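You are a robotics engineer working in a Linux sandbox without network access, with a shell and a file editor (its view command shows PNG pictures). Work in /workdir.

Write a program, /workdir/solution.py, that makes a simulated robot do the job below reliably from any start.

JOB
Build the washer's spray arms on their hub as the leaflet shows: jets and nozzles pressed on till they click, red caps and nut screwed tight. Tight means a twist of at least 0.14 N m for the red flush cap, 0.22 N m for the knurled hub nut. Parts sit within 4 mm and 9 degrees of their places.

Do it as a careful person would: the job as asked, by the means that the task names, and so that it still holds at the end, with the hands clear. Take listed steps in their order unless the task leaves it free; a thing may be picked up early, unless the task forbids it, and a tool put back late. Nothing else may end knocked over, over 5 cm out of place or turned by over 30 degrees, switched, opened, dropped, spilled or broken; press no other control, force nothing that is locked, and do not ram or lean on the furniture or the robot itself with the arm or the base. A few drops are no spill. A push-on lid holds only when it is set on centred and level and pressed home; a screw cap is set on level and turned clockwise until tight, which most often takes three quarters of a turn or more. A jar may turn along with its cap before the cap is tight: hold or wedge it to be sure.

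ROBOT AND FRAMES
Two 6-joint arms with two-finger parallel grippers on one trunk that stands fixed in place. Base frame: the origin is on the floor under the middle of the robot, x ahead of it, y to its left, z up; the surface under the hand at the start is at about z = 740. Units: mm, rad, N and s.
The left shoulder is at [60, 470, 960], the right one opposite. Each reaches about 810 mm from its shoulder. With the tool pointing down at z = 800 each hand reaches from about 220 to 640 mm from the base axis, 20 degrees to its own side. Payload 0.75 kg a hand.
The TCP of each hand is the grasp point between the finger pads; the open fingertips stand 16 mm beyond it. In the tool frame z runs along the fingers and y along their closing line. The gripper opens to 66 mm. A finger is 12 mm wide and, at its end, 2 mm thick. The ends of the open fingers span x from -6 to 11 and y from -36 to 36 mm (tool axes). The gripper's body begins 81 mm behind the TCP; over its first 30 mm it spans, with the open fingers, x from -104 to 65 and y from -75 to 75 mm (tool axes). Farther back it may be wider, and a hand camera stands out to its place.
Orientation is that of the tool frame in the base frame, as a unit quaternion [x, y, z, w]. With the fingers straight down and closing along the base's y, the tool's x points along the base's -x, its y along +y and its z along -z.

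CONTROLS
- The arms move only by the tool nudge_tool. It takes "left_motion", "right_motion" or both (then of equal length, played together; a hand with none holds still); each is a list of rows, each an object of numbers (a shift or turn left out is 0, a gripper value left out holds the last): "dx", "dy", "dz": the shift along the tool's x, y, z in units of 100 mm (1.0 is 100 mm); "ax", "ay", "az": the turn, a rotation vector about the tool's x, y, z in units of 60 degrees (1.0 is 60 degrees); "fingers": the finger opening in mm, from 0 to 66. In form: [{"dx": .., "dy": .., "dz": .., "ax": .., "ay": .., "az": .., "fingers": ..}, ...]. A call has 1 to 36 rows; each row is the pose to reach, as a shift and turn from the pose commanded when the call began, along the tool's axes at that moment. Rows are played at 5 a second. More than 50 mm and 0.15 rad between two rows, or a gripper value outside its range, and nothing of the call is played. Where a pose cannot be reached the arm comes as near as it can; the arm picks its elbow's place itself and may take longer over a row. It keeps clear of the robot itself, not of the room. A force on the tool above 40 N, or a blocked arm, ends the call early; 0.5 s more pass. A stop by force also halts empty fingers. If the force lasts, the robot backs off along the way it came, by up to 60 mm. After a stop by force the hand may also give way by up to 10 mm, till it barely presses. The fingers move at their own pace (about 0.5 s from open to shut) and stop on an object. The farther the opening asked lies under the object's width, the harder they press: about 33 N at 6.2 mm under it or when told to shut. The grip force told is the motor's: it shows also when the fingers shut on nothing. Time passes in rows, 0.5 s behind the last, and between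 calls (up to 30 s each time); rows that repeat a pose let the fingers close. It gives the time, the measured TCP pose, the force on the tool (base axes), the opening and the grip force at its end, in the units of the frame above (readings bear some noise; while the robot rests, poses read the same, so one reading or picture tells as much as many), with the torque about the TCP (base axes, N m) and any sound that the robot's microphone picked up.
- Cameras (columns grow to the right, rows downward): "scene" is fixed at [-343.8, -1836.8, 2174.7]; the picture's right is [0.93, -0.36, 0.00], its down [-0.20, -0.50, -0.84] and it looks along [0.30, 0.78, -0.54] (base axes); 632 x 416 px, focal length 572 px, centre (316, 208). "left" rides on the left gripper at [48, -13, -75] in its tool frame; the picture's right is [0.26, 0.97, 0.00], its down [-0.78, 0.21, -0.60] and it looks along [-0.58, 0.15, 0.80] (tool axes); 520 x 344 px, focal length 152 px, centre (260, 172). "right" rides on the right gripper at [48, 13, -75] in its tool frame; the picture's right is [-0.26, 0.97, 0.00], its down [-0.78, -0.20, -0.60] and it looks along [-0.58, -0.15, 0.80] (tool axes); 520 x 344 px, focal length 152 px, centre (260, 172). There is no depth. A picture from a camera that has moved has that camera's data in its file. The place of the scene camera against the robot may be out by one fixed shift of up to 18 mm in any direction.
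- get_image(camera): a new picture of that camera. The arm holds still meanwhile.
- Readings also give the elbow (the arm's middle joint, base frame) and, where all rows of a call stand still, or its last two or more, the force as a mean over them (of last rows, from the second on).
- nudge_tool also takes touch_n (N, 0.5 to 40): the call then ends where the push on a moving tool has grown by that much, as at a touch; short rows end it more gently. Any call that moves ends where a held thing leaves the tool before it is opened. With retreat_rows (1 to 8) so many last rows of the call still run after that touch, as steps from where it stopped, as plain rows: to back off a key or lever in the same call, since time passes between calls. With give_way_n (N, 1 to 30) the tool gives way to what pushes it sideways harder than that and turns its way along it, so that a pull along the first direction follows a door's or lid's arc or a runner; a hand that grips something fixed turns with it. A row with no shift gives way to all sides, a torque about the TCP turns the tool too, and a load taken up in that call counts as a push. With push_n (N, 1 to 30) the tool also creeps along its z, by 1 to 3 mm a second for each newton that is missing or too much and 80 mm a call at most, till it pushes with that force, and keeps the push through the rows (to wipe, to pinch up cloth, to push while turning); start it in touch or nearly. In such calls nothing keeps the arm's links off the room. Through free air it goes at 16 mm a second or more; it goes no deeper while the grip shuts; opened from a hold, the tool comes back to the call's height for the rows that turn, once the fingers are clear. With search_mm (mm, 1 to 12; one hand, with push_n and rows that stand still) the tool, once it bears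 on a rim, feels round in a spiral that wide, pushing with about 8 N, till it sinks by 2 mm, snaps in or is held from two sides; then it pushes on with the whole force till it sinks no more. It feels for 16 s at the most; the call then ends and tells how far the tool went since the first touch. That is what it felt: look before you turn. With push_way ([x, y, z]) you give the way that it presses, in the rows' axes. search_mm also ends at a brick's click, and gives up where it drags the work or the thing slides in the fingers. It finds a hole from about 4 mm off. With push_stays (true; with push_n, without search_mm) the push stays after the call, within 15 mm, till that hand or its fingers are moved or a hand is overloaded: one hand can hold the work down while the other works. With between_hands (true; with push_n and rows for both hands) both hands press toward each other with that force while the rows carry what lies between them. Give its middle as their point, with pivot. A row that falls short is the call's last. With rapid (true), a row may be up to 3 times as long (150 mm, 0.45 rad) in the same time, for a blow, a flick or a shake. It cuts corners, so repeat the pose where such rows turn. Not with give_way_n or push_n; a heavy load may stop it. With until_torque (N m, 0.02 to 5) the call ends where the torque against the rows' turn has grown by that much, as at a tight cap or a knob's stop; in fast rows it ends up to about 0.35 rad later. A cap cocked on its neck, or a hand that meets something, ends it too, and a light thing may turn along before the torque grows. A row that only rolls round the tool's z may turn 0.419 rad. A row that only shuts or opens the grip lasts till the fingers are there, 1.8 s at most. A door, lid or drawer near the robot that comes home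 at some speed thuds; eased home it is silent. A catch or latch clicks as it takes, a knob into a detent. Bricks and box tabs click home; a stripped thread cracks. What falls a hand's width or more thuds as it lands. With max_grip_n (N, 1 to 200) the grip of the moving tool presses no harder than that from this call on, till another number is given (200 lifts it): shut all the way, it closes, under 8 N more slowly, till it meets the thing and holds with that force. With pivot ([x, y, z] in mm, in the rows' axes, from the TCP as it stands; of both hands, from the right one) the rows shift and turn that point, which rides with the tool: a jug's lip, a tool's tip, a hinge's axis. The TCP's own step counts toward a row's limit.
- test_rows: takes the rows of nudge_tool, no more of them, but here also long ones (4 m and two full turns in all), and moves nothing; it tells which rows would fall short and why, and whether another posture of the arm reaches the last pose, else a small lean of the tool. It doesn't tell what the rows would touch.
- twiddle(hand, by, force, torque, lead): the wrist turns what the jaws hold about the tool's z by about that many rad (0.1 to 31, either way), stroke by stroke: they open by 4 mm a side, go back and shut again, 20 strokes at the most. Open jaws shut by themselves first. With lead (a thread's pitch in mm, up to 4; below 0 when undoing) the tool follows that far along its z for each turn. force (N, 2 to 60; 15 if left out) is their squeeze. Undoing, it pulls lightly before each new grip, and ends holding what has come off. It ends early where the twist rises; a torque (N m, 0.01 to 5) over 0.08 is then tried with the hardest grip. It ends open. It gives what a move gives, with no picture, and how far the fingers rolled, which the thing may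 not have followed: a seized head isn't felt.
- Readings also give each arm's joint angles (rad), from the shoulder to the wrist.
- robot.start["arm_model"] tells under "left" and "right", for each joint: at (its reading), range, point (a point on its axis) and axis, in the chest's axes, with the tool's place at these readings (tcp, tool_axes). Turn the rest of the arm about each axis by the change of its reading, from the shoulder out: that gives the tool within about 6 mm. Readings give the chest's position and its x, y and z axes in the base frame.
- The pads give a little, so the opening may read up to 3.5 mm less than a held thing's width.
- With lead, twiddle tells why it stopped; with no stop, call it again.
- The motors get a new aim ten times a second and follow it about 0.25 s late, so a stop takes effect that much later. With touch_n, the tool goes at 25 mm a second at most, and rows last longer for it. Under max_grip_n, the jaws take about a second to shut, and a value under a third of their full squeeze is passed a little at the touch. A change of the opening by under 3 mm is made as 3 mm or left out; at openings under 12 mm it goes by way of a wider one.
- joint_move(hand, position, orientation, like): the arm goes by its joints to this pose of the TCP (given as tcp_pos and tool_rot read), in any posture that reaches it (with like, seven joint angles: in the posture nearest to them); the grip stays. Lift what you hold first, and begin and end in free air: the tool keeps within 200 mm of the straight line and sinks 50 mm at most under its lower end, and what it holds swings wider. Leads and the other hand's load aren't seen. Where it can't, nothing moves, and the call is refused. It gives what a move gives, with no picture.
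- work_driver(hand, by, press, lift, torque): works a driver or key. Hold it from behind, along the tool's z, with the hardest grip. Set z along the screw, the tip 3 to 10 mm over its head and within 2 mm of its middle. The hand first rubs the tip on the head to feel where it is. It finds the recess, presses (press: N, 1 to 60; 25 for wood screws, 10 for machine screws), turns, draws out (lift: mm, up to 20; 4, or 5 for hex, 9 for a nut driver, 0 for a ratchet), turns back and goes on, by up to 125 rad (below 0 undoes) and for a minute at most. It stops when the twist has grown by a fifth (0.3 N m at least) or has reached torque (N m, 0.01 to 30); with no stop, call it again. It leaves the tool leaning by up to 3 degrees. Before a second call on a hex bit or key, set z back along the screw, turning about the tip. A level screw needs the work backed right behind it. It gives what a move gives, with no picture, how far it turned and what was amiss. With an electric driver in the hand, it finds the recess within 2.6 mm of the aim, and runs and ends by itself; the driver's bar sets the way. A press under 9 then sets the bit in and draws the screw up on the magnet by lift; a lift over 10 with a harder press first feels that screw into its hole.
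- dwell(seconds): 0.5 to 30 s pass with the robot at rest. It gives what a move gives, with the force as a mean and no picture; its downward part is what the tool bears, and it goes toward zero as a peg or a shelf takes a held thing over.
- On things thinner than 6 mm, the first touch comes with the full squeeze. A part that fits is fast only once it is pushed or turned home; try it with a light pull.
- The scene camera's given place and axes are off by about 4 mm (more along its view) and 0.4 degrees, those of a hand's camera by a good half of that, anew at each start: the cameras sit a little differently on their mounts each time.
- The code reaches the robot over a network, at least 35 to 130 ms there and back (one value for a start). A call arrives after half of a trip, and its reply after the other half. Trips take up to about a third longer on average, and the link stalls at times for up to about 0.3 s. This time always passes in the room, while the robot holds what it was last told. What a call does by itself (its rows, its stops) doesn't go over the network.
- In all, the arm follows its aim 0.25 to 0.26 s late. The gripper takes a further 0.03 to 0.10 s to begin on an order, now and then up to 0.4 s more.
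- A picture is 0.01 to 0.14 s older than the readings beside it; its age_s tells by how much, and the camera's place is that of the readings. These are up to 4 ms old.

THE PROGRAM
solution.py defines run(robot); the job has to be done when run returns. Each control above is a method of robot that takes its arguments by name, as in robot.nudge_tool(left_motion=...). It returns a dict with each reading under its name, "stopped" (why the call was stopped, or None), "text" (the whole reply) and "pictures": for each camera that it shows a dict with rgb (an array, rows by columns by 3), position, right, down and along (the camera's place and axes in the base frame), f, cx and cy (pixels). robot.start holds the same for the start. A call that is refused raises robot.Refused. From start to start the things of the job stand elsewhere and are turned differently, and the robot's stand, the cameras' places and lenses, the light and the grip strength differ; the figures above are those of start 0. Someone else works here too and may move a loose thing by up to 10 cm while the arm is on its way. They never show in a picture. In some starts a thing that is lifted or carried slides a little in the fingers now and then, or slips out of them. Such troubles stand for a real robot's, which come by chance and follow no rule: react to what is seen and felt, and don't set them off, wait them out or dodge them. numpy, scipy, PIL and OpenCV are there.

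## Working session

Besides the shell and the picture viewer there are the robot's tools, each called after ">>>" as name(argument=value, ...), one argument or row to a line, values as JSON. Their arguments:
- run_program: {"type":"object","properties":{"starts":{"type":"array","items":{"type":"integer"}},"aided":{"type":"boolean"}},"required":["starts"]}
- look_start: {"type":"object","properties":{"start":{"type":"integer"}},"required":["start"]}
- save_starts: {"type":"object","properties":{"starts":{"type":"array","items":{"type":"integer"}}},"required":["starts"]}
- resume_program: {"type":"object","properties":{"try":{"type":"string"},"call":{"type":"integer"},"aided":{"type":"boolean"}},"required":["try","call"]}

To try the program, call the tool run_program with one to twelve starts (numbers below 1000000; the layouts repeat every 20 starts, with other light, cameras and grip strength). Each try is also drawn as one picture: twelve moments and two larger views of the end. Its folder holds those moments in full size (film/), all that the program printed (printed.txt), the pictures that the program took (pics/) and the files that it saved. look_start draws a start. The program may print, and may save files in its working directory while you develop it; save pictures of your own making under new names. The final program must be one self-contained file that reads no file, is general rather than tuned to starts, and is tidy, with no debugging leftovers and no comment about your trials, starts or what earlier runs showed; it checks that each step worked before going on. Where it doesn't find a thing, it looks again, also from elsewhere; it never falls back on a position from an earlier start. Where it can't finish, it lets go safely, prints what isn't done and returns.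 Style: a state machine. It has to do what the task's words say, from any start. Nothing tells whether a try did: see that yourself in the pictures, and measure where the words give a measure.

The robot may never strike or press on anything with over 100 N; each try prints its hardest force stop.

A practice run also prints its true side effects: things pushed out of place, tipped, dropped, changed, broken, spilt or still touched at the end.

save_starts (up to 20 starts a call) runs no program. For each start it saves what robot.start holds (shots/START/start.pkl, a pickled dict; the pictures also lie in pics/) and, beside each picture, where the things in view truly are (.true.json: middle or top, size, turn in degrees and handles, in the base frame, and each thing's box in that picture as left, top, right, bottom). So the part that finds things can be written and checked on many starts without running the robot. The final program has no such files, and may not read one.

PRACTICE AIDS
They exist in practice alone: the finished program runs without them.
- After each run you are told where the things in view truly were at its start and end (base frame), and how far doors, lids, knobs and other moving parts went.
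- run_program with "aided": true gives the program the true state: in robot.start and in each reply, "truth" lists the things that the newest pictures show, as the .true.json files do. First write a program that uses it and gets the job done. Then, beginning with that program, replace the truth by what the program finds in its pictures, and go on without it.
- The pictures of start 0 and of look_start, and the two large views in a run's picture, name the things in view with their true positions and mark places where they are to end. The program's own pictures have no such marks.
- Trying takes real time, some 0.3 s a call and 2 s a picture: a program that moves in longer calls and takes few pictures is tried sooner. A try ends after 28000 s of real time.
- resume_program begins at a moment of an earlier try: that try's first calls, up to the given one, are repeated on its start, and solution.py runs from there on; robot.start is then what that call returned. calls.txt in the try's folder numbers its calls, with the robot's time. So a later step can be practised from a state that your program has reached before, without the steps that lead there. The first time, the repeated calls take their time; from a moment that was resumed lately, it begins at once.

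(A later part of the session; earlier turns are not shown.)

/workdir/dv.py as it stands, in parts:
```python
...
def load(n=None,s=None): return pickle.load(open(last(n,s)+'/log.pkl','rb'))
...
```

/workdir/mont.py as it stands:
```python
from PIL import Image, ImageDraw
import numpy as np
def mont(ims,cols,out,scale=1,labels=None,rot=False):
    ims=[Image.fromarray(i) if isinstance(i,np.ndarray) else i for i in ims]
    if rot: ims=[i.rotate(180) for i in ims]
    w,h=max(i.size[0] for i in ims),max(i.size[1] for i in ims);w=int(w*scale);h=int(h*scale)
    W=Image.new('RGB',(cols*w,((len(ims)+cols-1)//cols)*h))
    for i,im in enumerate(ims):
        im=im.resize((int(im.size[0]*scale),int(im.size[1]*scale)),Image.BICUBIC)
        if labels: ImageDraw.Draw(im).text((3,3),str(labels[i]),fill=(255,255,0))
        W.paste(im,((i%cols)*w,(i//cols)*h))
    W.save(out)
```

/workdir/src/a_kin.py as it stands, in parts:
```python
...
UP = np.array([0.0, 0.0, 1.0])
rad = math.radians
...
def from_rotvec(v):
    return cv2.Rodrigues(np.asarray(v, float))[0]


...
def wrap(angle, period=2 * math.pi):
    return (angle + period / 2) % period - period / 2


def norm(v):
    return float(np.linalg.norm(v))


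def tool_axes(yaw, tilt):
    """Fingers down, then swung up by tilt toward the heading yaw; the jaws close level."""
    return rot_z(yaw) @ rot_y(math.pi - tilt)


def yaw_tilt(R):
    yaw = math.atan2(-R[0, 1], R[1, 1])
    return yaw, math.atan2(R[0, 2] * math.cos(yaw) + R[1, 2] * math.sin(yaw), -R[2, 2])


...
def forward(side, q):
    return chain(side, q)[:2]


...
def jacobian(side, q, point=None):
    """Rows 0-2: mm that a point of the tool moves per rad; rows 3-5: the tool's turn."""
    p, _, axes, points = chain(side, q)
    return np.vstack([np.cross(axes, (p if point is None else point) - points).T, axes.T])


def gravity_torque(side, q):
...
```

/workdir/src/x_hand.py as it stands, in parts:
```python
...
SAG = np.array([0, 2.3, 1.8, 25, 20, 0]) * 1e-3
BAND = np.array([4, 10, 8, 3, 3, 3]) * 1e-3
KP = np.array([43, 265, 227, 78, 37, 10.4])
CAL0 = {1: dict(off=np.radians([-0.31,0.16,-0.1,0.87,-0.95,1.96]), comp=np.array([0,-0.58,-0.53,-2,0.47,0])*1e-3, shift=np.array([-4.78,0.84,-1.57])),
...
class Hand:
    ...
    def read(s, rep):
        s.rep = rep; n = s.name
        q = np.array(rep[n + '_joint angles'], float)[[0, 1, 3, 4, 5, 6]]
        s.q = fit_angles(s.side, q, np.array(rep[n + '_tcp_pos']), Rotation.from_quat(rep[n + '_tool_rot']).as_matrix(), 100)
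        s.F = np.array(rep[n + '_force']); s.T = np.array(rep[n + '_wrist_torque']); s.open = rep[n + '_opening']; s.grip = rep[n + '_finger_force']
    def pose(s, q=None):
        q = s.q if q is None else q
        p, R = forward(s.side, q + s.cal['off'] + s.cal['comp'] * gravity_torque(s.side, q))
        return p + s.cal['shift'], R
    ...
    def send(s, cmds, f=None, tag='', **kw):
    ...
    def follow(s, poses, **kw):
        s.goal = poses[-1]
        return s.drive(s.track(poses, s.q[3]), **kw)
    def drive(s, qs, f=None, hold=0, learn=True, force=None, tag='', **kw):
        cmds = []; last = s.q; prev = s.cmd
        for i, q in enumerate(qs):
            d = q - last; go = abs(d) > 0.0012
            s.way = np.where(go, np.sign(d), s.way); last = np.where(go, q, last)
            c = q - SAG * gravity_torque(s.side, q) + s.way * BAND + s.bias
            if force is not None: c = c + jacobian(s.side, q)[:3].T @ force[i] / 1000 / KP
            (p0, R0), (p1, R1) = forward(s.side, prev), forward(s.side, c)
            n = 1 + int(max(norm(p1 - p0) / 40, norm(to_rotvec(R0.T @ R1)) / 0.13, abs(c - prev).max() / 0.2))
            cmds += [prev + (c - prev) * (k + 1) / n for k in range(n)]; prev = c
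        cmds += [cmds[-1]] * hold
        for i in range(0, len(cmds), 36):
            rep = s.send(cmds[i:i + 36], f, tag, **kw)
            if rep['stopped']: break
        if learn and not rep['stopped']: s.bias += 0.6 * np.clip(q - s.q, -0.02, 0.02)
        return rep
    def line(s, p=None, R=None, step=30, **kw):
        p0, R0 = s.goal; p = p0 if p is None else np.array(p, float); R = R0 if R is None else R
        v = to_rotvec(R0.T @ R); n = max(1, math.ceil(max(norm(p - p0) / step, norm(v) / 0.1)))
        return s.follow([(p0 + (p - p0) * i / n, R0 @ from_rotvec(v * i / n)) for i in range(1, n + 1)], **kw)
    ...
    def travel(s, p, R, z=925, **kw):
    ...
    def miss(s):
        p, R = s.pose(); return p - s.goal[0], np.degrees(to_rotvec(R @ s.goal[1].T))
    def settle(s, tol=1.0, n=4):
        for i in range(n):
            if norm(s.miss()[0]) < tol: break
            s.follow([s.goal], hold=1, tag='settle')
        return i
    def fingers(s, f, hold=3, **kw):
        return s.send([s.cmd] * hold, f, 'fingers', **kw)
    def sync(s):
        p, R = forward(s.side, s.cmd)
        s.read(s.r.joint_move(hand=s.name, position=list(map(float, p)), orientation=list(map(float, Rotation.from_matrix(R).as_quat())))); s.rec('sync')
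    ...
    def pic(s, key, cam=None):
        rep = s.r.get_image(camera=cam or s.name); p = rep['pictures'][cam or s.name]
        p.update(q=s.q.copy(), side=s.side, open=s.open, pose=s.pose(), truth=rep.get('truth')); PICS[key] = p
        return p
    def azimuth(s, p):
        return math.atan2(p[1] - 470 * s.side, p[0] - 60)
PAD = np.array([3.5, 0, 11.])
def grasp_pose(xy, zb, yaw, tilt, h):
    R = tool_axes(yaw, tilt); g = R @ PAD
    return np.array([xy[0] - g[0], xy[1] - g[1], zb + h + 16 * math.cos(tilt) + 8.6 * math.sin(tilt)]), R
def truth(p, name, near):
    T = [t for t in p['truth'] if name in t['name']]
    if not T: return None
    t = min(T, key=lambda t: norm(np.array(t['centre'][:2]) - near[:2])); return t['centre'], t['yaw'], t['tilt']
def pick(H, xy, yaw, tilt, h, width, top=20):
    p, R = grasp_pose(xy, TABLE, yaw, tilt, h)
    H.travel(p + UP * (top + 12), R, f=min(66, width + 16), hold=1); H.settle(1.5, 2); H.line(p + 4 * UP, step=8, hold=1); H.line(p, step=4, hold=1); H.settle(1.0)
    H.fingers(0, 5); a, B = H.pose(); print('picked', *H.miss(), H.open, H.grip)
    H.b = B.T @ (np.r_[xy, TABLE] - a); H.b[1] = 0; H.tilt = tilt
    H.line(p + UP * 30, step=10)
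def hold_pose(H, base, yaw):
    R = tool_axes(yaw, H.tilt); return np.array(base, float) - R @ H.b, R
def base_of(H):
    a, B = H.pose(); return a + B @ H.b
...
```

```bash
cd /workdir && python -c "
from dv import *
LOG,P=load()
ks=['noz_over0','noz_press0','noz_on0','noz_over1','ring_on','spacer_on']
mont([P[k]['rgb'][::-1,::-1][70:310,110:410] for k in ks],6,'v/a.png',1.1,labels=ks)
for l in LOG:
    if l['tag']=='press': print(l['t'],np.degrees(yaw_tilt(l['pose'][1])),l['q'],(l['cmd']-l['q'])*1e3)
"
```

```text
250.3 [-34.08  34.66] [ 0.6   0.81  1.08 -0.01  0.67 -0.04] [-4.31 -0.64 -7.32 -1.7   8.16 -4.38]
251.4 [-34.1   33.87] [ 0.6   0.81  1.1  -0.    0.67 -0.04] [ -3.1  -11.35  12.77  -8.05  10.91   2.17]
252.6 [-33.98  34.26] [ 0.6   0.8   1.13 -0.01  0.64 -0.03] [ 3.61  0.5  24.07 -0.88 23.29 -1.  ]
253.8 [-34.26  34.45] [ 0.6   0.79  1.14 -0.01  0.63 -0.04] [ 4.32  9.37 40.04  1.78 30.26  1.23]
254.9 [-34.23  33.49] [ 0.6   0.79  1.15 -0.02  0.64 -0.03] [ 2.01 20.53 38.38 12.07 32.58 -6.73]
256.1 [-33.48  32.46] [ 0.59  0.77  1.2  -0.    0.62 -0.04] [ 8.22 34.63 33.2  -5.93 33.7   2.52]
257.2 [-33.6   34.63] [ 0.58  0.75  1.25  0.02  0.56 -0.06] [-2.42 38.74 66.21 -9.81 61.4  -6.1 ]
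295.2 [-49.14  29.74] [ 0.85  0.32  1.92  0.    0.41 -0.06] [ 5.08 20.92 17.71  8.55 -2.06 -3.63]
296.3 [-48.77  28.74] [ 0.85  0.32  1.93 -0.    0.41 -0.05] [  3.55  24.42  16.73  15.17   7.59 -17.53]
297.5 [-49.09  27.46] [ 0.85  0.31  1.97  0.01  0.4  -0.07] [ 1.99 13.51 14.58  7.86  1.32 -7.91]
298.7 [-48.74  25.2 ] [ 0.85  0.31  2.03 -0.01  0.38 -0.05] [  3.86   9.65   9.77  19.66  -6.64 -21.22]
299.8 [-48.92  24.03] [ 0.85  0.31  2.14  0.01  0.29 -0.07] [  1.71   8.93   6.27  17.55  -2.22 -19.84]
301.2 [-48.58  23.09] [ 0.85  0.32  2.25 -0.    0.19 -0.05] [  3.91  12.48  10.32  39.76  -8.02 -44.04]
302.6 [-48.49  22.24] [ 0.85  0.33  2.38 -0.22  0.07  0.16] [  2.59  12.82  12.65  66.86 -12.64 -68.01]
```

View /workdir/v/a.png

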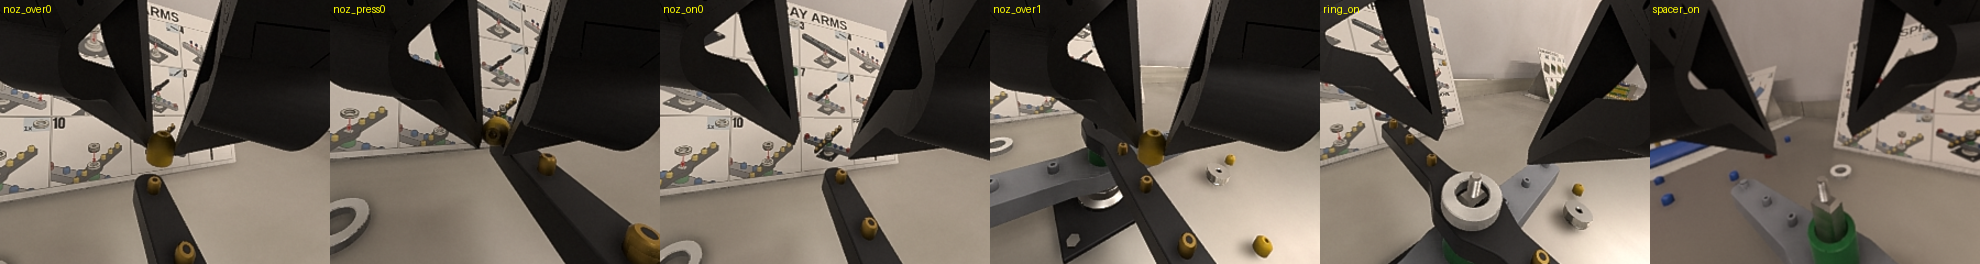

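```bash
cd /workdir && cat > kp.py <<'EOF'
from dv import *
D=[]
for n in (9,11,12,13,14,15,16):
    LOG,_=load(n); bad=set()
    for l in LOG:
        if l['tag']=='sync': bad.discard(l['side'])
        if l['stopped'] or l['tag']=='push': bad.add(l['side'])
        if l['side'] in bad or l['side']!=1 or (n==9 and l['t']<7): continue
        m=[x for x in l['text'].split('\n') if x.startswith('left_mean force')]
        tau=jacobian(1,l['q']).T@np.r_[l['F']/1000,l['T']]
        D.append((tau,l['cmd']-l['q'],gravity_torque(1,l['q']),l['tag']=='press',l['q']))
tau,d,g,pr,q=map(np.array,zip(*D)); print(len(D),pr.sum())
for j in range(6):
    A=np.c_[d[:,j],g[:,j],np.ones(len(d))]
    w=np.ones(len(d))
    for it in range(5):
        x=np.linalg.lstsq(A*w[:,None],-tau[:,j]*w,rcond=None)[0]; r=A@x+tau[:,j]; w=1/np.sqrt(1+(r/(2*np.median(abs(r))))**2)
    B=np.c_[-tau[:,j],g[:,j],np.ones(len(d))]; y=np.linalg.lstsq(B*w[:,None],d[:,j]*w,rcond=None)[0]
    print(j,'kp',x.round(3),'res',np.median(abs(r)).round(3),'inverse fit kp',(1/y[0]).round(1),'sag',(y[1:]*1e3).round(2),'res mrad',(np.median(abs(B@y-d[:,j]))*1e3).round(2),'free tau pct',np.percentile(-tau[~pr,j],[5,25,50,75,95]))
EOF
python kp.py
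```

```text
368 60
0 kp [56.03  0.   -0.  ] res 0.25 inverse fit kp 131.3 sag [0.   0.26] res mrad 2.43 free tau pct [-0.59 -0.25  0.04  0.33  0.72]
1 kp [152.42   0.51  -0.86] res 1.135 inverse fit kp 200.0 sag [-2.65  2.03] res mrad 6.64 free tau pct [-1.67 -0.31  0.38  1.02  1.81]
2 kp [220.51   0.39   0.53] res 0.658 inverse fit kp 237.0 sag [-1.53 -2.78] res mrad 2.94 free tau pct [-1.82 -0.87  0.87  1.49  2.73]
3 kp [1.12 0.42 0.01] res 0.087 inverse fit kp 71.4 sag [-25.68  -0.33] res mrad 3.58 free tau pct [-0.25 -0.08  0.    0.1   0.23]
4 kp [79.8   0.33  0.31] res 0.577 inverse fit kp 115.1 sag [-0.33 -2.42] res mrad 5.86 free tau pct [-1.11 -0.3   0.2   0.69  1.64]
5 kp [ 0.61  0.   -0.01] res 0.035 inverse fit kp 22.0 sag [0.   1.67] res mrad 4.4 free tau pct [-0.13 -0.04  0.    0.03  0.08]
```

```bash
cd /workdir && cat > src/e13.py <<'EOF'
HUB=np.array([470.,100.])
def main(robot):
    L=Hand(robot,'left'); L.sync()
    for dy in (0,42):
        R=tool_axes(L.azimuth(HUB)+rad(dy),rad(88)); p=np.r_[HUB,862 if dy==0 else 840]-R@[3.5,0,8]
        L.travel(p+UP*30,R,z=900,f=30,hold=1); L.settle(); L.line(p,step=5,hold=1); L.settle(); L.fingers(0,5); print(L.open)
        q=L.q.copy(); base=q-SAG*gravity_torque(1,q); J=jacobian(1,q,p+R@[3.5,0,8])[:3].T/1000
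        for F in (0,4,8,12,8,4,0,-4,-8,-12,-8,-4,0,4,8,12,0):
            L.send([base+J@[0,0,-F]/KP]*4,tag='kp%d'%dy); print(F,L.rep['left_mean force'],L.T,(L.cmd-L.q+SAG*gravity_torque(1,q))*1e3,L.miss()[0])
        print(J[:,2])
        L.fingers(34); L.line(p+UP*50)
EOF
cat src/a_kin.py src/x_hand.py src/e13.py > solution.py
```

```text
(no output)
```

>>> resume_program(
  try="009_start0",
  call=74,
)

```text
start 0: the program ran to its end; ended at 194 s after 57 calls; force stops 0; side effects: none; picture: runs/017_start0/film.png
truly, at the start (base frame, mm): grey wash arm middle [501.0, 338.0, 756.0], turned 1.0 degrees; black rinse arm middle [430.0, -178.0, 752.0], turned 0.0 degrees; green spacer middle [437.0, -243.0, 753.0], turned -52.0 degrees; white thrust ring middle [555.0, 261.0, 744.0], turned 20.0 degrees; white thrust ring middle [629.0, 213.0, 744.0], turned 131.0 degrees; blue jet middle [385.0, 593.0, 749.0], turned 18.0 degrees; blue jet middle [502.0, 415.0, 749.0], turned 17.0 degrees; blue jet middle [695.0, 466.0, 749.0], turned -66.0 degrees; blue jet middle [390.0, 462.0, 749.0], turned -26.0 degrees; red flush cap middle [331.0, 469.0, 748.0], turned -65.0 degrees; red flush cap middle [604.0, 432.0, 748.0], turned -29.0 degrees; yellow nozzle middle [425.0, -129.0, 748.0], turned 18.0 degrees; yellow nozzle middle [321.0, -24.0, 748.0], turned 177.0 degrees; yellow nozzle middle [548.0, -225.0, 748.0], turned -10.0 degrees; yellow nozzle middle [323.0, 143.0, 748.0], turned 46.0 degrees; yellow nozzle middle [372.0, 148.0, 748.0], turned -154.0 degrees
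truly, at the end (base frame, mm): grey wash arm middle [470.0, 100.0, 795.0], turned -90.0 degrees; black rinse arm middle [430.0, -178.0, 752.0], turned 0.0 degrees; green spacer middle [437.0, -243.0, 753.0], turned -52.0 degrees; white thrust ring middle [629.0, 213.0, 744.0], turned 131.0 degrees; yellow nozzle middle [425.0, -129.0, 748.0], turned 18.0 degrees; yellow nozzle middle [321.0, -24.0, 748.0], turned 177.0 degrees; yellow nozzle middle [548.0, -225.0, 748.0], turned -10.0 degrees; yellow nozzle middle [372.0, 148.0, 748.0], turned -154.0 degrees; yellow nozzle middle [504.0, -333.0, 748.0], turned -88.0 degrees; knurled hub nut middle [412.0, -69.0, 748.0], turned 130.0 degrees; leaflet middle [812.0, 85.0, 873.0], turned -89.0 degrees; red clip middle [400.0, -515.0, 752.0], turned -90.0 degrees; blue stacking post middle [470.0, -520.0, 775.0], turned -90.0 degrees; green divider middle [465.0, -586.0, 776.0], turned 0.0 degrees; blue stacking post middle [540.0, -520.0, 775.0], turned -90.0 degrees; divider stand middle [465.0, -640.0, 753.0], turned -90.0 degrees
[ 0.01 -0.04  0.01] [ -0.15 -24.49 -11.84   1.1  -21.68   0.1 ] [-1.26  0.2   0.14]
-4 [6.54, -5.61, -9.67] [-0.1  -0.26 -0.07] [  0.27 -16.12  -5.52   1.32  -0.81   1.43] [-0.97  0.2   0.15]
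0 [1.2, -0.83, -2.61] [-0.21 -0.25 -0.04] [ 0.17 -4.81  0.25  0.34 12.32  2.51] [-0.65  0.09  0.06]
4 [-0.96, 0.52, 2.09] [-0.2  -0.32 -0.04] [ 1.33  6.35  5.38  2.96 27.28  3.98] [-0.47  0.13  0.05]
8 [-3.25, 3.25, 7.98] [-0.25 -0.38  0.01] [ 1.24 18.07 10.62  1.98 40.56  5.06] [-0.25  0.12  0.05]
12 [-4.46, 3.85, 13.15] [-0.28 -0.43 -0.05] [ 1.06 33.17 14.54  0.7  47.1   6.97] [-0.12  0.19  0.14]
0 [1.96, -1.08, 0.68] [ 0.36  0.23 -0.12] [ 0.67  2.31 -1.78  1.68 -3.56  2.34] [-0.64  0.12  0.16]
[ 0.   -0.55 -0.31 -0.   -0.2  -0.  ]
17.9
0 [0.68, 0.32, -0.16] [ 0.06  0.45 -0.05] [ 0.17  0.2  -0.61  1.05 -0.27  0.58] [0.03 0.09 0.06]
4 [0.34, -1.17, 3.14] [0.08 0.17 0.41] [ 0.48  7.83  4.62  5.09 19.38  2.36] [0.22 0.21 0.06]
8 [-2.36, 2.84, 8.88] [ 0.32 -0.5   0.05] [ 1.17 16.22  8.47 10.12 37.55  6.66] [ 0.42  0.41 -0.05]
12 [-5.31, 3.44, 14.04] [ 0.38 -0.57  0.25] [ 2.3  27.18 10.33 16.24 51.13  8.07] [ 0.64  0.37 -0.04]
8 [-4.87, 3.99, 10.48] [ 0.07 -0.23 -0.03] [ 1.97 19.73  5.26 11.11 31.29  5.68] [ 0.46  0.35 -0.05]
4 [-1.8, 2.44, 4.6] [ 0.12  0.04 -0.17] [ 1.23 11.64  1.37  4.94 12.77  2.78] [0.25 0.27 0.05]
0 [-0.17, 0.26, 0.23] [ 0.08  0.36 -0.03] [ 0.95  3.11 -2.93  0.49 -5.22  0.02] [0.15 0.27 0.06]
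-4 [3.08, -0.4, -4.68] [ 0.05  0.56 -0.16] [ -0.28  -5.61  -8.23  -3.15 -21.74  -2.59] [-0.44  0.14  0.05]
-8 [5.55, -3.46, -11.28] [-0.13  0.79 -0.05] [ -0.67 -15.65 -12.61  -5.08 -36.52  -4.75] [-0.65  0.15  0.06]
-12 [7.7, -5.7, -17.28] [-0.17  0.8  -0.24] [ -1.38 -25.4  -15.24 -10.74 -52.69  -6.96] [-0.77  0.09  0.07]
-8 [7.02, -4.27, -12.43] [-0.12  0.51  0.11] [ -0.95 -17.39 -11.27  -4.88 -33.36  -4.01] [-0.67  0.17  0.07]
-4 [3.87, -0.61, -8.22] [-0.24 -0.09 -0.24] [ -0.64 -10.55  -5.73   0.35 -12.97  -1.21] [-0.47  0.16 -0.03]
0 [2.7, -1.61, 0.01] [ 0.11 -0.35  0.11] [-0.09 -2.46 -1.3   5.14  5.45  1.27] [-0.26  0.27 -0.13]
4 [-1.28, 3.99, 4.42] [ 0.25 -0.18 -0.32] [ 0.15  5.29  4.16  8.87 24.43  5.38] [-0.06  0.28 -0.15]
8 [-3.05, 2.99, 8.58] [ 0.25 -0.59  0.04] [ 0.4  13.45  8.56 13.78 43.32  7.85] [ 0.03  0.29 -0.13]
12 [-5.68, 4.29, 14.09] [ 0.29 -0.64  0.22] [ 2.15 27.2  10.72 15.3  51.03 11.67] [ 0.63  0.36 -0.04]
0 [-0.64, 1.15, 0.41] [-0.01  0.4  -0.11] [ 0.71  3.02 -2.27 -0.46 -5.41  3.73] [0.14 0.17 0.07]
[ 0.   -0.52 -0.25 -0.09 -0.18 -0.01]
```

```bash
cd /workdir && head -19 $(ls -d runs/* | tail -1)/printed.txt | cut -c1-250
```

```text
7.2
0 [-0.67, 0.64, -0.1] [0.36 0.19 0.08] [ 0.06  0.22 -0.64  0.97  0.79  0.7 ] [-0.66 -0.14  0.24]
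4 [1.35, 0.08, 2.88] [-0.15 -0.23 -0.12] [-0.05  9.04  4.82 -0.15 21.68  3.38] [-0.54 -0.04  0.24]
8 [-3.0, 3.39, 8.02] [-0.2  -0.41 -0.1 ] [ 0.26 20.24 10.49 -0.23 35.27  3.26] [-0.24 -0.07  0.14]
12 [-5.3, 4.88, 13.48] [-0.25 -0.44  0.02] [ 0.67 32.81 15.33 -0.01 47.42  4.98] [-0.03 -0.    0.25]
8 [-2.91, 2.85, 10.45] [ 0.03 -0.12 -0.1 ] [ 0.66 25.49  9.31  1.18 23.19  3.84] [-0.22 -0.13  0.24]
4 [1.41, -1.6, 4.14] [0.22 0.02 0.07] [ 0.03 14.59  3.25 -0.24  8.94  3.01] [-0.52  0.02  0.24]
0 [2.32, -2.09, -0.3] [0.38 0.19 0.03] [ 0.2   4.26 -1.85  1.04 -8.39  1.06] [-0.64 -0.07  0.24]
-4 [5.06, -4.46, -5.19] [ 0.37  0.32 -0.02] [ -0.06  -7.71  -7.03   0.9  -21.1   -0.68] [-0.84 -0.05  0.24]
-8 [7.11, -6.37, -11.24] [ 0.43  0.49 -0.04] [ -0.11 -19.27 -12.5    0.99 -34.98  -0.28] [-1.05  0.07  0.14]
-12 [10.67, -10.29, -17.18] [ 0.53  0.53 -0.02] [ -0.29 -32.43 -17.79   1.01 -43.76  -1.28] [-1.36  0.21  0.24]
-8 [9.89, -9.14, -15.67] [ 0.01 -0.04  0.01] [ -0.15 -24.49 -11.84   1.1  -21.68   0.1 ] [-1.26  0.2   0.14]
-4 [6.54, -5.61, -9.67] [-0.1  -0.26 -0.07] [  0.27 -16.12  -5.52   1.32  -0.81   1.43] [-0.97  0.2   0.15]
0 [1.2, -0.83, -2.61] [-0.21 -0.25 -0.04] [ 0.17 -4.81  0.25  0.34 12.32  2.51] [-0.65  0.09  0.06]
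4 [-0.96, 0.52, 2.09] [-0.2  -0.32 -0.04] [ 1.33  6.35  5.38  2.96 27.28  3.98] [-0.47  0.13  0.05]
8 [-3.25, 3.25, 7.98] [-0.25 -0.38  0.01] [ 1.24 18.07 10.62  1.98 40.56  5.06] [-0.25  0.12  0.05]
12 [-4.46, 3.85, 13.15] [-0.28 -0.43 -0.05] [ 1.06 33.17 14.54  0.7  47.1   6.97] [-0.12  0.19  0.14]
0 [1.96, -1.08, 0.68] [ 0.36  0.23 -0.12] [ 0.67  2.31 -1.78  1.68 -3.56  2.34] [-0.64  0.12  0.16]
[ 0.   -0.55 -0.31 -0.   -0.2  -0.  ]
```

```bash
cd /workdir && python - <<'EOF'
s=open('src/x_hand.py').read()
s=s.replace("KP = np.array([43, 265, 227, 78, 37, 10.4])","KP = np.array([48, 260, 227, 78, 80, 12])")
s=s.replace("force=None, tag='', **kw):\n        cmds = []; last","force=None, way=None, tag='', **kw):\n        cmds = []; last")
s=s.replace("s.way = np.where(go, np.sign(d), s.way); last","s.way = np.where(go, np.sign(d), s.way) if way is None else np.array(way); last")
s=s.replace("c = c + jacobian(s.side, q)[:3].T @ force[i]","c = c + jacobian(s.side, q, forward(s.side, q)[0] + forward(s.side, q)[1] @ PAD)[:3].T @ force[i]")
open('src/x_hand.py','w').write(s)
from dv import *
LOG,P=load(16)
for l in LOG:
    if l['tag']=='fingers': print(l['t'],l['side'],l['open'],end='; ')
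EOF
grep -n -B1 -A3 " 21[0-9]\.[0-9] s" runs/016_start0/calls.txt | head -20
cat > src/e14.py <<'EOF'
HUB=np.array([470.,100.])
def main(robot):
    L=Hand(robot,'left'); L.sync()
    for k,(xy,dx,tilt) in enumerate((((372,148),132,35),((323,143),-91,40),((321,-24),50,45))):
        xy=np.array(xy,float)
        pick(L,xy,L.azimuth(xy),rad(tilt),3.5,16,20); peg=HUB+[dx,0]; yaw=L.azimuth(peg)+(0 if dx!=50 else -0.5)
        L.travel(*hold_pose(L,[*peg,870],yaw),z=920,hold=1); L.settle(); p=L.pic('noz_over%d'%k)
        t=truth(p,'rinse',HUB); a=rad(wrap(t[1],180)); u=np.array([np.cos(a),np.sin(a),0])*np.sign(dx); peg=HUB+abs(dx)*u[:2]; print(t,peg,truth(p,'nozzle',peg),base_of(L))
        L.line(*hold_pose(L,[*peg,862],yaw),step=3,hold=1); L.settle(0.8)
        for z in (856,850,846):
            L.line(*hold_pose(L,[*peg,z],yaw),step=2,hold=1,learn=z>855); print(z,base_of(L),L.F)
        L.pic('noz_down%d'%k)
        piv=np.r_[HUB,837]; p0,R0=hold_pose(L,[*peg,846],yaw)
        def tipped(z):
            Q=from_rotvec(np.cross(UP,u)*np.clip((846-z)/(abs(dx)-10),0,0.11)); p=piv+Q@(p0-piv); Rr=Q@R0
            return p+UP*(z-(p+Rr@L.b)[2]),Rr,-Q@UP
        for F in (3,3,3,3,7,11,15,19,23,27,31):
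            z=base_of(L)[2]; p,Rr,d=tipped(z-(2 if F==3 else 0.5))
            rep=L.follow([(p,Rr)],force=[d*F],hold=2,learn=False,way=[0,1,0,0,0,0],tag='press'); print(F,base_of(L),L.F,L.open)
            if 'heard' in rep or rep['stopped'] or base_of(L)[2]<826: break
        p=L.pic('noz_press%d'%k); print(truth(p,'nozzle',peg),truth(p,'rinse',HUB))
        L.follow([L.pose()],hold=1,learn=False,way=[0]*6); L.fingers(32); L.line(L.goal[0]+UP*45,step=20); p=L.pic('noz_on%d'%k); print(truth(p,'nozzle',peg),truth(p,'rinse',HUB))
EOF
cat src/a_kin.py src/x_hand.py src/e14.py > solution.py
```

```text
134.3 -1 32.1; 156.1 -1 47.9; 172.4 -1 41.6; 184.5 -1 58.5; 203.0 1 41.6; 218.9 1 55.5; 232.9 1 14.5; 259.6 1 32.4; 279.4 1 14.8; 305.0 1 32.5; 318.9 1 38.8; 330.8 1 53.8; 119-119 204.2 s nudge_tool
120:120 210.3 s nudge_tool
121:121 211.3 s nudge_tool
122:122 212.2 s nudge_tool
123:123 213.6 s nudge_tool
124:124 214.8 s nudge_tool
125:125 215.9 s nudge_tool
126:126 217.5 s nudge_tool
127:127 218.9 s nudge_tool
128-128 220.1 s nudge_tool
129-129 220.1 s get_image
130-130 220.2 s get_image
```

>>> resume_program(
  try="016_start0",
  call=129,
  aided=true,
)

```text
start 0: the program ran to its end; ended at 341 s after 95 calls; force stops 0; side effects: none; picture: runs/018_start0/film.png
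truly, at the start (base frame, mm): grey wash arm middle [501.0, 338.0, 756.0], turned 1.0 degrees; black rinse arm middle [430.0, -178.0, 752.0], turned 0.0 degrees; green spacer middle [437.0, -243.0, 753.0], turned -52.0 degrees; white thrust ring middle [555.0, 261.0, 744.0], turned 20.0 degrees; white thrust ring middle [629.0, 213.0, 744.0], turned 131.0 degrees; blue jet middle [385.0, 593.0, 749.0], turned 18.0 degrees; blue jet middle [502.0, 415.0, 749.0], turned 17.0 degrees; blue jet middle [695.0, 466.0, 749.0], turned -66.0 degrees; blue jet middle [390.0, 462.0, 749.0], turned -26.0 degrees; red flush cap middle [331.0, 469.0, 748.0], turned -65.0 degrees; red flush cap middle [604.0, 432.0, 748.0], turned -29.0 degrees; yellow nozzle middle [425.0, -129.0, 748.0], turned 18.0 degrees; yellow nozzle middle [321.0, -24.0, 748.0], turned 177.0 degrees; yellow nozzle middle [548.0, -225.0, 748.0], turned -10.0 degrees; yellow nozzle middle [323.0, 143.0, 748.0], turned 46.0 degrees; yellow nozzle middle [372.0, 148.0, 748.0], turned -154.0 degrees
truly, at the end (base frame, mm): grey wash arm middle [470.0, 100.0, 795.0], turned -89.0 degrees; black rinse arm middle [470.0, 100.0, 841.0], turned 180.0 degrees; green spacer middle [470.0, 100.0, 816.0], turned -40.0 degrees; yellow nozzle middle [425.0, -129.0, 748.0], turned 18.0 degrees; yellow nozzle middle [520.0, 100.0, 854.0], turned 172.0 degrees; yellow nozzle middle [548.0, -225.0, 748.0], turned -10.0 degrees; yellow nozzle middle [600.0, 100.0, 854.0], turned -142.0 degrees; yellow nozzle middle [504.0, -333.0, 748.0], turned -88.0 degrees; knurled hub nut middle [412.0, -69.0, 748.0], turned 130.0 degrees; red clip middle [400.0, -515.0, 752.0], turned -90.0 degrees; blue stacking post middle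 [470.0, -520.0, 775.0], turned -90.0 degrees; leaflet middle [812.0, 85.0, 873.0], turned -89.0 degrees; green divider middle [465.0, -586.0, 776.0], turned 0.0 degrees; blue stacking post middle [540.0, -520.0, 775.0], turned -90.0 degrees; divider stand middle [465.0, -640.0, 753.0], turned -90.0 degrees
picked [ 1.15  1.12 -0.68] [0.   0.12 0.67] 14.5 32.7
([470.0, 100.0, 841.0], -180.0, 0) [602. 100.] ([602.0, 101.0, 876.0], -141.0, 1) [602.05 100.75 869.86]
856 [602.94  99.45 859.25] [-1.4  0.6  1.7]
850 [600.93  99.34 848.83] [-1.5  1.1  1.2]
846 [601.17  99.18 847.15] [-2.2  1.9  3.1]
3 [601.03  99.78 844.09] [-7.2  4.2  4.1] 14.5
3 [601.12  99.51 842.98] [-8.1  5.4  5.9] 14.5
3 [601.18  99.89 840.86] [-8.1  7.3  5.2] 14.5
3 [601.28  99.87 840.1 ] [-8.9  5.6  6.3] 14.5
7 [601.05  99.69 837.72] [-3.2  3.2  8.4] 14.5
  SOUND press {'heard': 'snap'}
11 [600.69  99.91 832.97] [ 0.7 -1.6  9.1] 14.5
([601.0, 100.0, 839.0], -142.0, 4) ([470.0, 100.0, 843.0], 180.0, 7)
([600.0, 102.0, 853.0], -140.0, 1) ([470.0, 100.0, 841.0], -179.0, 0)
picked [-0.06  1.34  0.02] [0.18 0.2  0.29] 14.9 33.2
([470.0, 100.0, 841.0], -179.0, 0) [379.01  98.41] ([378.0, 102.0, 879.0], 48.0, 1) [378.71 100.41 870.79]
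856 [378.46  97.7  857.09] [ 0.5 -1.1  1.7]
850 [380.18  98.86 850.15] [ 0.1 -1.7  2.6]
846 [379.82  98.44 847.45] [-0.9  0.7  4.5]
3 [380.22  98.33 845.15] [-0.6  0.6  4.9] 14.7
3 [380.64  97.9  844.69] [-2.6 -0.4  6.1] 14.7
3 [380.64  97.92 844.49] [-2.8  2.1  6.9] 14.6
3 [380.83  97.45 844.37] [-3.2  1.1  6.6] 14.7
7 [380.81  98.36 843.58] [-1.1 -0.2  6.5] 14.7
11 [380.09  98.71 840.45] [ 0.1 -4.7  8.5] 14.6
  SOUND press {'heard': 'snap'}
15 [379.75  99.52 834.92] [-1.5 -4.2  9. ] 14.5
([379.0, 100.0, 844.0], 57.0, 6) ([470.0, 100.0, 842.0], -180.0, 7)
([380.0, 100.0, 853.0], 57.0, 0) ([470.0, 100.0, 841.0], 180.0, 0)
picked [ 0.4  -0.77  0.62] [-0.17 -0.08  0.19] 14.7 32.6
([470.0, 100.0, 841.0], 180.0, 0) [520. 100.] ([520.0, 100.0, 876.0], 171.0, 0) [520.04 100.26 869.18]
856 [519.38  99.74 855.72] [ 0.5 -0.4  2.2]
850 [519.51  98.49 852.47] [ 1.8 -0.6  3.5]
846 [519.95  98.27 851.98] [0.4 0.6 5.4]
3 [520.9   99.82 851.47] [1.2 0.9 3.3] 14.7
3 [520.9   99.91 851.37] [0.3 0.8 4.6] 14.7
3 [520.99  99.92 850.98] [-1.2  1.5  5.8] 14.7
3 [520.98  99.83 850.68] [-0.6 -0.5  5.2] 14.7
7 [520.89 100.51 850.15] [-2.5  1.   6.2] 14.7
11 [520.71 100.58 848.45] [ 2.7 -1.6 10.1] 14.7
  SOUND press {'heard': 'snap'}
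15 [520.8  100.92 843.59] [ 3.9 -2.8 11.8] 14.7
([521.0, 100.0, 851.0], 172.0, 0) ([470.0, 100.0, 842.0], -180.0, 5)
([520.0, 100.0, 854.0], 172.0, 3) ([470.0, 100.0, 841.0], 180.0, 0)
```

```bash
cd /workdir && head -14 $(ls -d runs/* | tail -1)/printed.txt | cut -c1-250;  python -c "
from dv import *
LOG,P=load()
ks=list(P)
mont([P[k]['rgb'][::-1,::-1][130:290,180:340] for k in ks],6,'v/a.png',1.8,labels=ks)"
```

```text
picked [ 1.15  1.12 -0.68] [0.   0.12 0.67] 14.5 32.7
([470.0, 100.0, 841.0], -180.0, 0) [602. 100.] ([602.0, 101.0, 876.0], -141.0, 1) [602.05 100.75 869.86]
856 [602.94  99.45 859.25] [-1.4  0.6  1.7]
850 [600.93  99.34 848.83] [-1.5  1.1  1.2]
846 [601.17  99.18 847.15] [-2.2  1.9  3.1]
3 [601.03  99.78 844.09] [-7.2  4.2  4.1] 14.5
3 [601.12  99.51 842.98] [-8.1  5.4  5.9] 14.5
3 [601.18  99.89 840.86] [-8.1  7.3  5.2] 14.5
3 [601.28  99.87 840.1 ] [-8.9  5.6  6.3] 14.5
7 [601.05  99.69 837.72] [-3.2  3.2  8.4] 14.5
  SOUND press {'heard': 'snap'}
11 [600.69  99.91 832.97] [ 0.7 -1.6  9.1] 14.5
([601.0, 100.0, 839.0], -142.0, 4) ([470.0, 100.0, 843.0], 180.0, 7)
([600.0, 102.0, 853.0], -140.0, 1) ([470.0, 100.0, 841.0], -179.0, 0)
```

View /workdir/v/a.png

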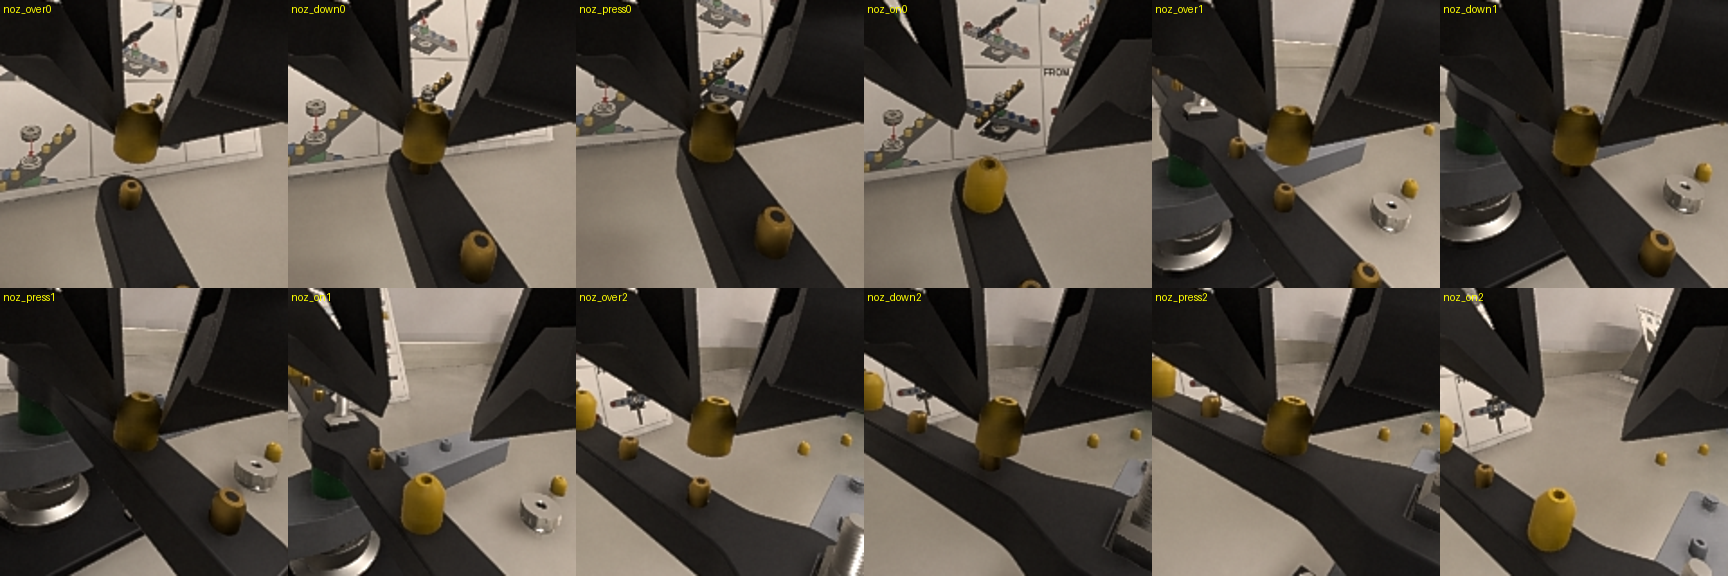

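```bash
cd /workdir && cat > src/e15.py <<'EOF'
HUB=np.array([470.,100.])
def main(robot):
    L=Hand(robot,'right'); L.sync(); c=HUB
    xy=np.array([412,-69.]); pick(L,xy,rad(50),rad(45),3.5,36,20); mid=L.azimuth(c); half=rad(28)
    L.travel(*hold_pose(L,[*c,880],mid),z=900,hold=1); L.line(*hold_pose(L,[*c,876],mid+half),hold=1); L.settle(); print(truth(L.pic('over'),'nut',c),base_of(L))
    for z in (870,866,862,858,855):
        L.line(*hold_pose(L,[*c,z],mid+half),step=2,hold=1,learn=z>868); print(z,base_of(L),L.F)
    print(truth(L.pic('down'),'nut',c)); z=base_of(L)[2]
    for k in range(16):
        if k:
            L.follow([L.pose()],learn=False,way=[0]*6); L.fingers(50,2)
            L.follow([hold_pose(L,[*c,z],y) for y in np.linspace(mid-half,mid+half,7)[1:]],hold=1); L.settle(1.2,2); L.fingers(0,3)
        out=[]; z=base_of(L)[2]
        for part in np.split(np.linspace(mid+half,mid-half,13)[1:],3):
            rep=L.follow([hold_pose(L,[*c,z-1],y) for y in part],force=[np.array([0,0,-6])]*4,hold=1,learn=False,tag='turn')
            out.append('%.2f/%.2f/%.0f'%(L.T[2],L.T@L.pose()[1][:,2],1e3*(L.cmd[5]-L.q[5])))
            if rep['stopped']: return
        b=base_of(L); t=truth(L.pic('n%d'%k),'nut',c); print(k,*out,b,L.F[2],L.open,t); z=t[0][2]-8.5
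        if norm(b[:2]-c)>5: break
    L.follow([L.pose()],learn=False,way=[0]*6); L.fingers(52); L.line(L.goal[0]+UP*30,step=20); print(truth(L.pic('on'),'nut',c))
EOF
cat src/a_kin.py src/x_hand.py src/e15.py > solution.py
```

```text
(no output)
```

>>> resume_program(
  try="016_start0",
  call=212,
  aided=true,
)

```text
start 0: the program ran to its end; ended at 556 s after 154 calls; force stops 1, the hardest at 40 N; side effects: none; picture: runs/019_start0/film.png
truly, at the start (base frame, mm): grey wash arm middle [501.0, 338.0, 756.0], turned 1.0 degrees; black rinse arm middle [430.0, -178.0, 752.0], turned 0.0 degrees; green spacer middle [437.0, -243.0, 753.0], turned -52.0 degrees; white thrust ring middle [555.0, 261.0, 744.0], turned 20.0 degrees; white thrust ring middle [629.0, 213.0, 744.0], turned 131.0 degrees; blue jet middle [385.0, 593.0, 749.0], turned 18.0 degrees; blue jet middle [502.0, 415.0, 749.0], turned 17.0 degrees; blue jet middle [695.0, 466.0, 749.0], turned -66.0 degrees; blue jet middle [390.0, 462.0, 749.0], turned -26.0 degrees; red flush cap middle [331.0, 469.0, 748.0], turned -65.0 degrees; red flush cap middle [604.0, 432.0, 748.0], turned -29.0 degrees; yellow nozzle middle [425.0, -129.0, 748.0], turned 18.0 degrees; yellow nozzle middle [321.0, -24.0, 748.0], turned 177.0 degrees; yellow nozzle middle [548.0, -225.0, 748.0], turned -10.0 degrees; yellow nozzle middle [323.0, 143.0, 748.0], turned 46.0 degrees; yellow nozzle middle [372.0, 148.0, 748.0], turned -154.0 degrees
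truly, at the end (base frame, mm): grey wash arm middle [470.0, 100.0, 795.0], turned -90.0 degrees; black rinse arm middle [470.0, 100.0, 841.0], turned -180.0 degrees; green spacer middle [469.0, 100.0, 816.0], turned -39.0 degrees; white thrust ring middle [470.0, 100.0, 849.0], turned 91.0 degrees; blue jet middle [502.0, 415.0, 749.0], turned 17.0 degrees; blue jet middle [695.0, 466.0, 749.0], turned -66.0 degrees; red flush cap middle [604.0, 432.0, 748.0], turned -29.0 degrees; yellow nozzle middle [609.0, 280.0, 748.0], turned 33.0 degrees; knurled hub nut middle [470.0, 100.0, 867.0], turned -33.0 degrees; leaflet middle [812.0, 85.0, 873.0], turned -89.0 degrees
picked [ 1.18  0.   -0.48] [ 0.14  0.31 -0.38] 34.6 32.8
([468.0, 99.0, 879.0], 162.0, 0) [467.93  99.23 871.18]
870 [471.27 100.32 870.87] [2.9 3.  0. ]
866 [470.49  99.31 868.91] [-2.1 -1.8  0.6]
862 [470.52  99.67 866.51] [-7.3 -8.1  0.7]
858 [470.5  100.51 861.89] [-0.8 -0.8  1.1]
855 [470.6  100.61 861.79] [-2.5 -4.2  4. ]
([470.0, 100.0, 870.0], 161.0, 0)
0 0.09/-0.03/16 0.09/0.05/-2 0.17/0.07/-1 [470.61 100.62 861.67] 2.3 34.4 ([470.0, 100.0, 870.0], 104.0, 0)
1 0.10/-0.03/8 0.11/0.04/3 0.16/-0.07/-1 [470.06 100.24 860.48] 7.4 34.5 ([470.0, 100.0, 869.0], 45.0, 0)
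2 0.07/-0.03/24 0.12/0.02/10 0.15/-0.01/8 [470.69 100.55 860.28] 6.5 34.6 ([470.0, 100.0, 869.0], -13.0, 0)
3 0.10/0.02/12 0.13/-0.04/-4 0.20/0.03/9 [470.33 100.37 860.75] 6.9 34.8 ([470.0, 100.0, 869.0], -71.0, 0)
4 0.10/-0.02/12 0.09/0.06/8 0.17/0.00/5 [470.2  100.43 860.06] 7.9 35.0 ([470.0, 100.0, 869.0], -128.0, 0)
5 0.07/0.09/14 0.10/0.04/4 0.15/0.08/1 [469.86 100.19 860.21] 5.9 35.1 ([470.0, 100.0, 869.0], 176.0, 0)
6 0.07/0.06/8 0.07/0.10/8 0.19/0.07/3 [469.89 100.3  859.96] 7.5 35.0 ([470.0, 100.0, 868.0], 121.0, 0)
7 0.04/0.07/4 0.09/0.12/0 0.12/0.16/0 [470.44 100.53 858.74] 6.2 34.3 ([470.0, 100.0, 868.0], 69.0, 0)
8 0.09/0.01/13 0.09/0.05/-0 0.17/0.10/7 [470.03 100.22 859.04] 6.3 34.2 ([470.0, 100.0, 868.0], 12.0, 0)
9 0.04/-0.05/8 0.06/0.02/10 0.14/-0.05/2 [470.37 100.37 860.16] 7.2 34.5 ([470.0, 100.0, 868.0], -45.0, 0)
10 0.06/-0.03/11 0.09/0.02/9 0.15/0.04/4 [470.18 100.32 858.88] 6.4 34.6 ([470.0, 100.0, 868.0], -104.0, 0)
11 0.11/0.01/10 0.09/0.01/2 0.15/0.01/4 [470.33 100.35 859.02] 7.3 34.5 ([470.0, 100.0, 867.0], -165.0, 0)
12 0.15/-0.06/15 0.09/0.10/-1 0.18/0.01/3 [470.21 100.46 857.73] 6.4 34.7 ([470.0, 100.0, 867.0], 138.0, 0)
13 0.08/0.10/13 0.14/0.04/14 0.17/0.06/10 [470.07 100.3  857.92] 7.0 34.9 ([470.0, 100.0, 867.0], 80.0, 0)
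14 0.10/-0.04/8 0.10/0.03/10 0.16/0.04/10 [470.5  100.56 857.87] 6.3 35.1 ([470.0, 100.0, 867.0], 23.0, 0)
15 0.12/-0.02/9 0.05/0.09/9 0.13/0.07/-1 [470.66 100.39 858.2 ] 5.7 35.1 ([470.0, 100.0, 867.0], -33.0, 0)
([470.0, 100.0, 867.0], -33.0, 0)
```

```bash
cd /workdir && cat > src/e16.py <<'EOF'
HUB=np.array([470.,100.])
def main(robot):
    L=Hand(robot,'right'); L.sync(); c=HUB; L.tilt=rad(45); mid=L.azimuth(c); half=rad(30); z=858.5
    p,R=grasp_pose(c,z,mid-half,L.tilt,3.5); L.b=R.T@(np.r_[c,z]-p); L.line(p,R,step=10); last=-33; n=0
    for k in range(26):
        L.follow([L.pose()],learn=False,way=[0]*6,f=50)
        L.follow([hold_pose(L,[*c,z],y) for y in np.linspace(mid-half,mid+half,7)[1:]],hold=1); L.settle(1.2,2); L.fingers(0,2)
        out=[]; z=base_of(L)[2]
        for part in np.split(np.linspace(mid+half,mid-half,13)[1:],1 if k<17 else 4):
            rep=L.follow([hold_pose(L,[*c,z-1],y) for y in part],force=[np.array([0,0,-4])]*12,hold=2,learn=False,tag='turn')
            out.append('%.2f/%.2f/%.0f'%(L.T[2],L.T@L.pose()[1][:,2],1e3*(L.cmd[5]-L.q[5])))
            if rep['stopped']: return
        b=base_of(L); t=truth(L.pic('n%d'%k),'nut',c); d=wrap(last-t[1],360); last=t[1]; z=t[0][2]-8.5
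        if k>14: print(k,*out,b,L.F[2],L.open,t,d)
        n+=d<20
        if norm(b[:2]-c)>15 or n>2: break
    L.follow([L.pose()],learn=False,way=[0]*6); L.fingers(52); L.line(L.goal[0]+UP*30,step=20); print(truth(L.pic('on'),'nut',c))
EOF
cat src/a_kin.py src/x_hand.py src/e16.py > solution.py; tail -1 runs/019_start0/calls.txt
```

```text
366 555.6 s get_image
```

>>> resume_program(
  try="019_start0",
  call=366,
  aided=true,
)

```text
start 0: the program ran to its end; ended at 852 s after 172 calls; force stops 0; side effects: none; picture: runs/020_start0/film.png
truly, at the start (base frame, mm): grey wash arm middle [501.0, 338.0, 756.0], turned 1.0 degrees; black rinse arm middle [430.0, -178.0, 752.0], turned 0.0 degrees; green spacer middle [437.0, -243.0, 753.0], turned -52.0 degrees; white thrust ring middle [555.0, 261.0, 744.0], turned 20.0 degrees; white thrust ring middle [629.0, 213.0, 744.0], turned 131.0 degrees; blue jet middle [385.0, 593.0, 749.0], turned 18.0 degrees; blue jet middle [502.0, 415.0, 749.0], turned 17.0 degrees; blue jet middle [695.0, 466.0, 749.0], turned -66.0 degrees; blue jet middle [390.0, 462.0, 749.0], turned -26.0 degrees; red flush cap middle [331.0, 469.0, 748.0], turned -65.0 degrees; red flush cap middle [604.0, 432.0, 748.0], turned -29.0 degrees; yellow nozzle middle [425.0, -129.0, 748.0], turned 18.0 degrees; yellow nozzle middle [321.0, -24.0, 748.0], turned 177.0 degrees; yellow nozzle middle [548.0, -225.0, 748.0], turned -10.0 degrees; yellow nozzle middle [323.0, 143.0, 748.0], turned 46.0 degrees; yellow nozzle middle [372.0, 148.0, 748.0], turned -154.0 degrees
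truly, at the end (base frame, mm): grey wash arm middle [470.0, 100.0, 795.0], turned -92.0 degrees; black rinse arm middle [470.0, 100.0, 841.0], turned 176.0 degrees; green spacer middle [469.0, 100.0, 816.0], turned -42.0 degrees; white thrust ring middle [471.0, 100.0, 849.0], turned 10.0 degrees; blue jet middle [502.0, 415.0, 749.0], turned 17.0 degrees; blue jet middle [695.0, 466.0, 749.0], turned -66.0 degrees; red flush cap middle [604.0, 432.0, 748.0], turned -29.0 degrees; yellow nozzle middle [425.0, -129.0, 748.0], turned 18.0 degrees; yellow nozzle middle [609.0, 280.0, 748.0], turned 33.0 degrees; knurled hub nut middle [470.0, 100.0, 862.0], turned 97.0 degrees; leaflet middle [812.0, 85.0, 873.0], turned -89.0 degrees
15 0.10/-0.00/-2 [469.98 100.35 855.64] 5.6 35.1 ([470.0, 100.0, 863.0], 141.0, 0) 61.0
16 0.16/-0.02/3 [469.81 100.36 853.64] 5.8 35.0 ([470.0, 100.0, 863.0], 80.0, 0) 61.0
17 0.10/0.03/10 0.07/0.11/10 0.14/0.07/2 0.15/0.01/6 [470.52 100.75 854.27] 4.6 35.0 ([470.0, 100.0, 863.0], 20.0, 0) 60.0
18 0.11/0.05/8 0.05/0.07/2 0.16/0.04/4 0.16/-0.01/-3 [469.87 100.31 854.13] 4.3 35.0 ([470.0, 100.0, 863.0], -41.0, 0) 61.0
19 0.13/0.03/14 0.04/0.08/18 0.13/0.12/-2 0.11/0.06/3 [470.32 100.45 853.85] 5.0 34.7 ([470.0, 100.0, 863.0], -104.0, 0) 63.0
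20 0.13/0.03/6 0.08/0.05/3 0.08/0.11/-4 0.17/-0.04/-2 [469.97 100.47 853.34] 5.0 34.5 ([470.0, 100.0, 862.0], -167.0, 0) 63.0
21 0.10/0.13/7 0.09/0.08/1 0.45/-0.18/8 0.36/-0.22/5 [470.62 100.39 852.59] 4.8 35.1 ([470.0, 100.0, 862.0], 141.0, 0) 52.0
22 0.15/-0.04/10 0.18/-0.02/10 0.29/-0.11/5 0.45/-0.30/6 [470.02 100.4  850.99] 5.1 34.5 ([470.0, 100.0, 862.0], 103.0, 0) 38.0
23 0.28/-0.10/21 0.47/-0.26/16 0.26/-0.04/9 0.56/-0.29/9 [470.79 100.77 851.12] 3.7 34.3 ([470.0, 100.0, 862.0], 102.0, 0) 1.0
24 0.26/-0.13/15 0.25/-0.11/15 0.28/-0.06/13 0.21/-0.03/6 [468.52  99.76 850.8 ] 5.0 34.3 ([470.0, 100.0, 862.0], 97.0, 0) 5.0
([470.0, 100.0, 862.0], 97.0, 0)
```

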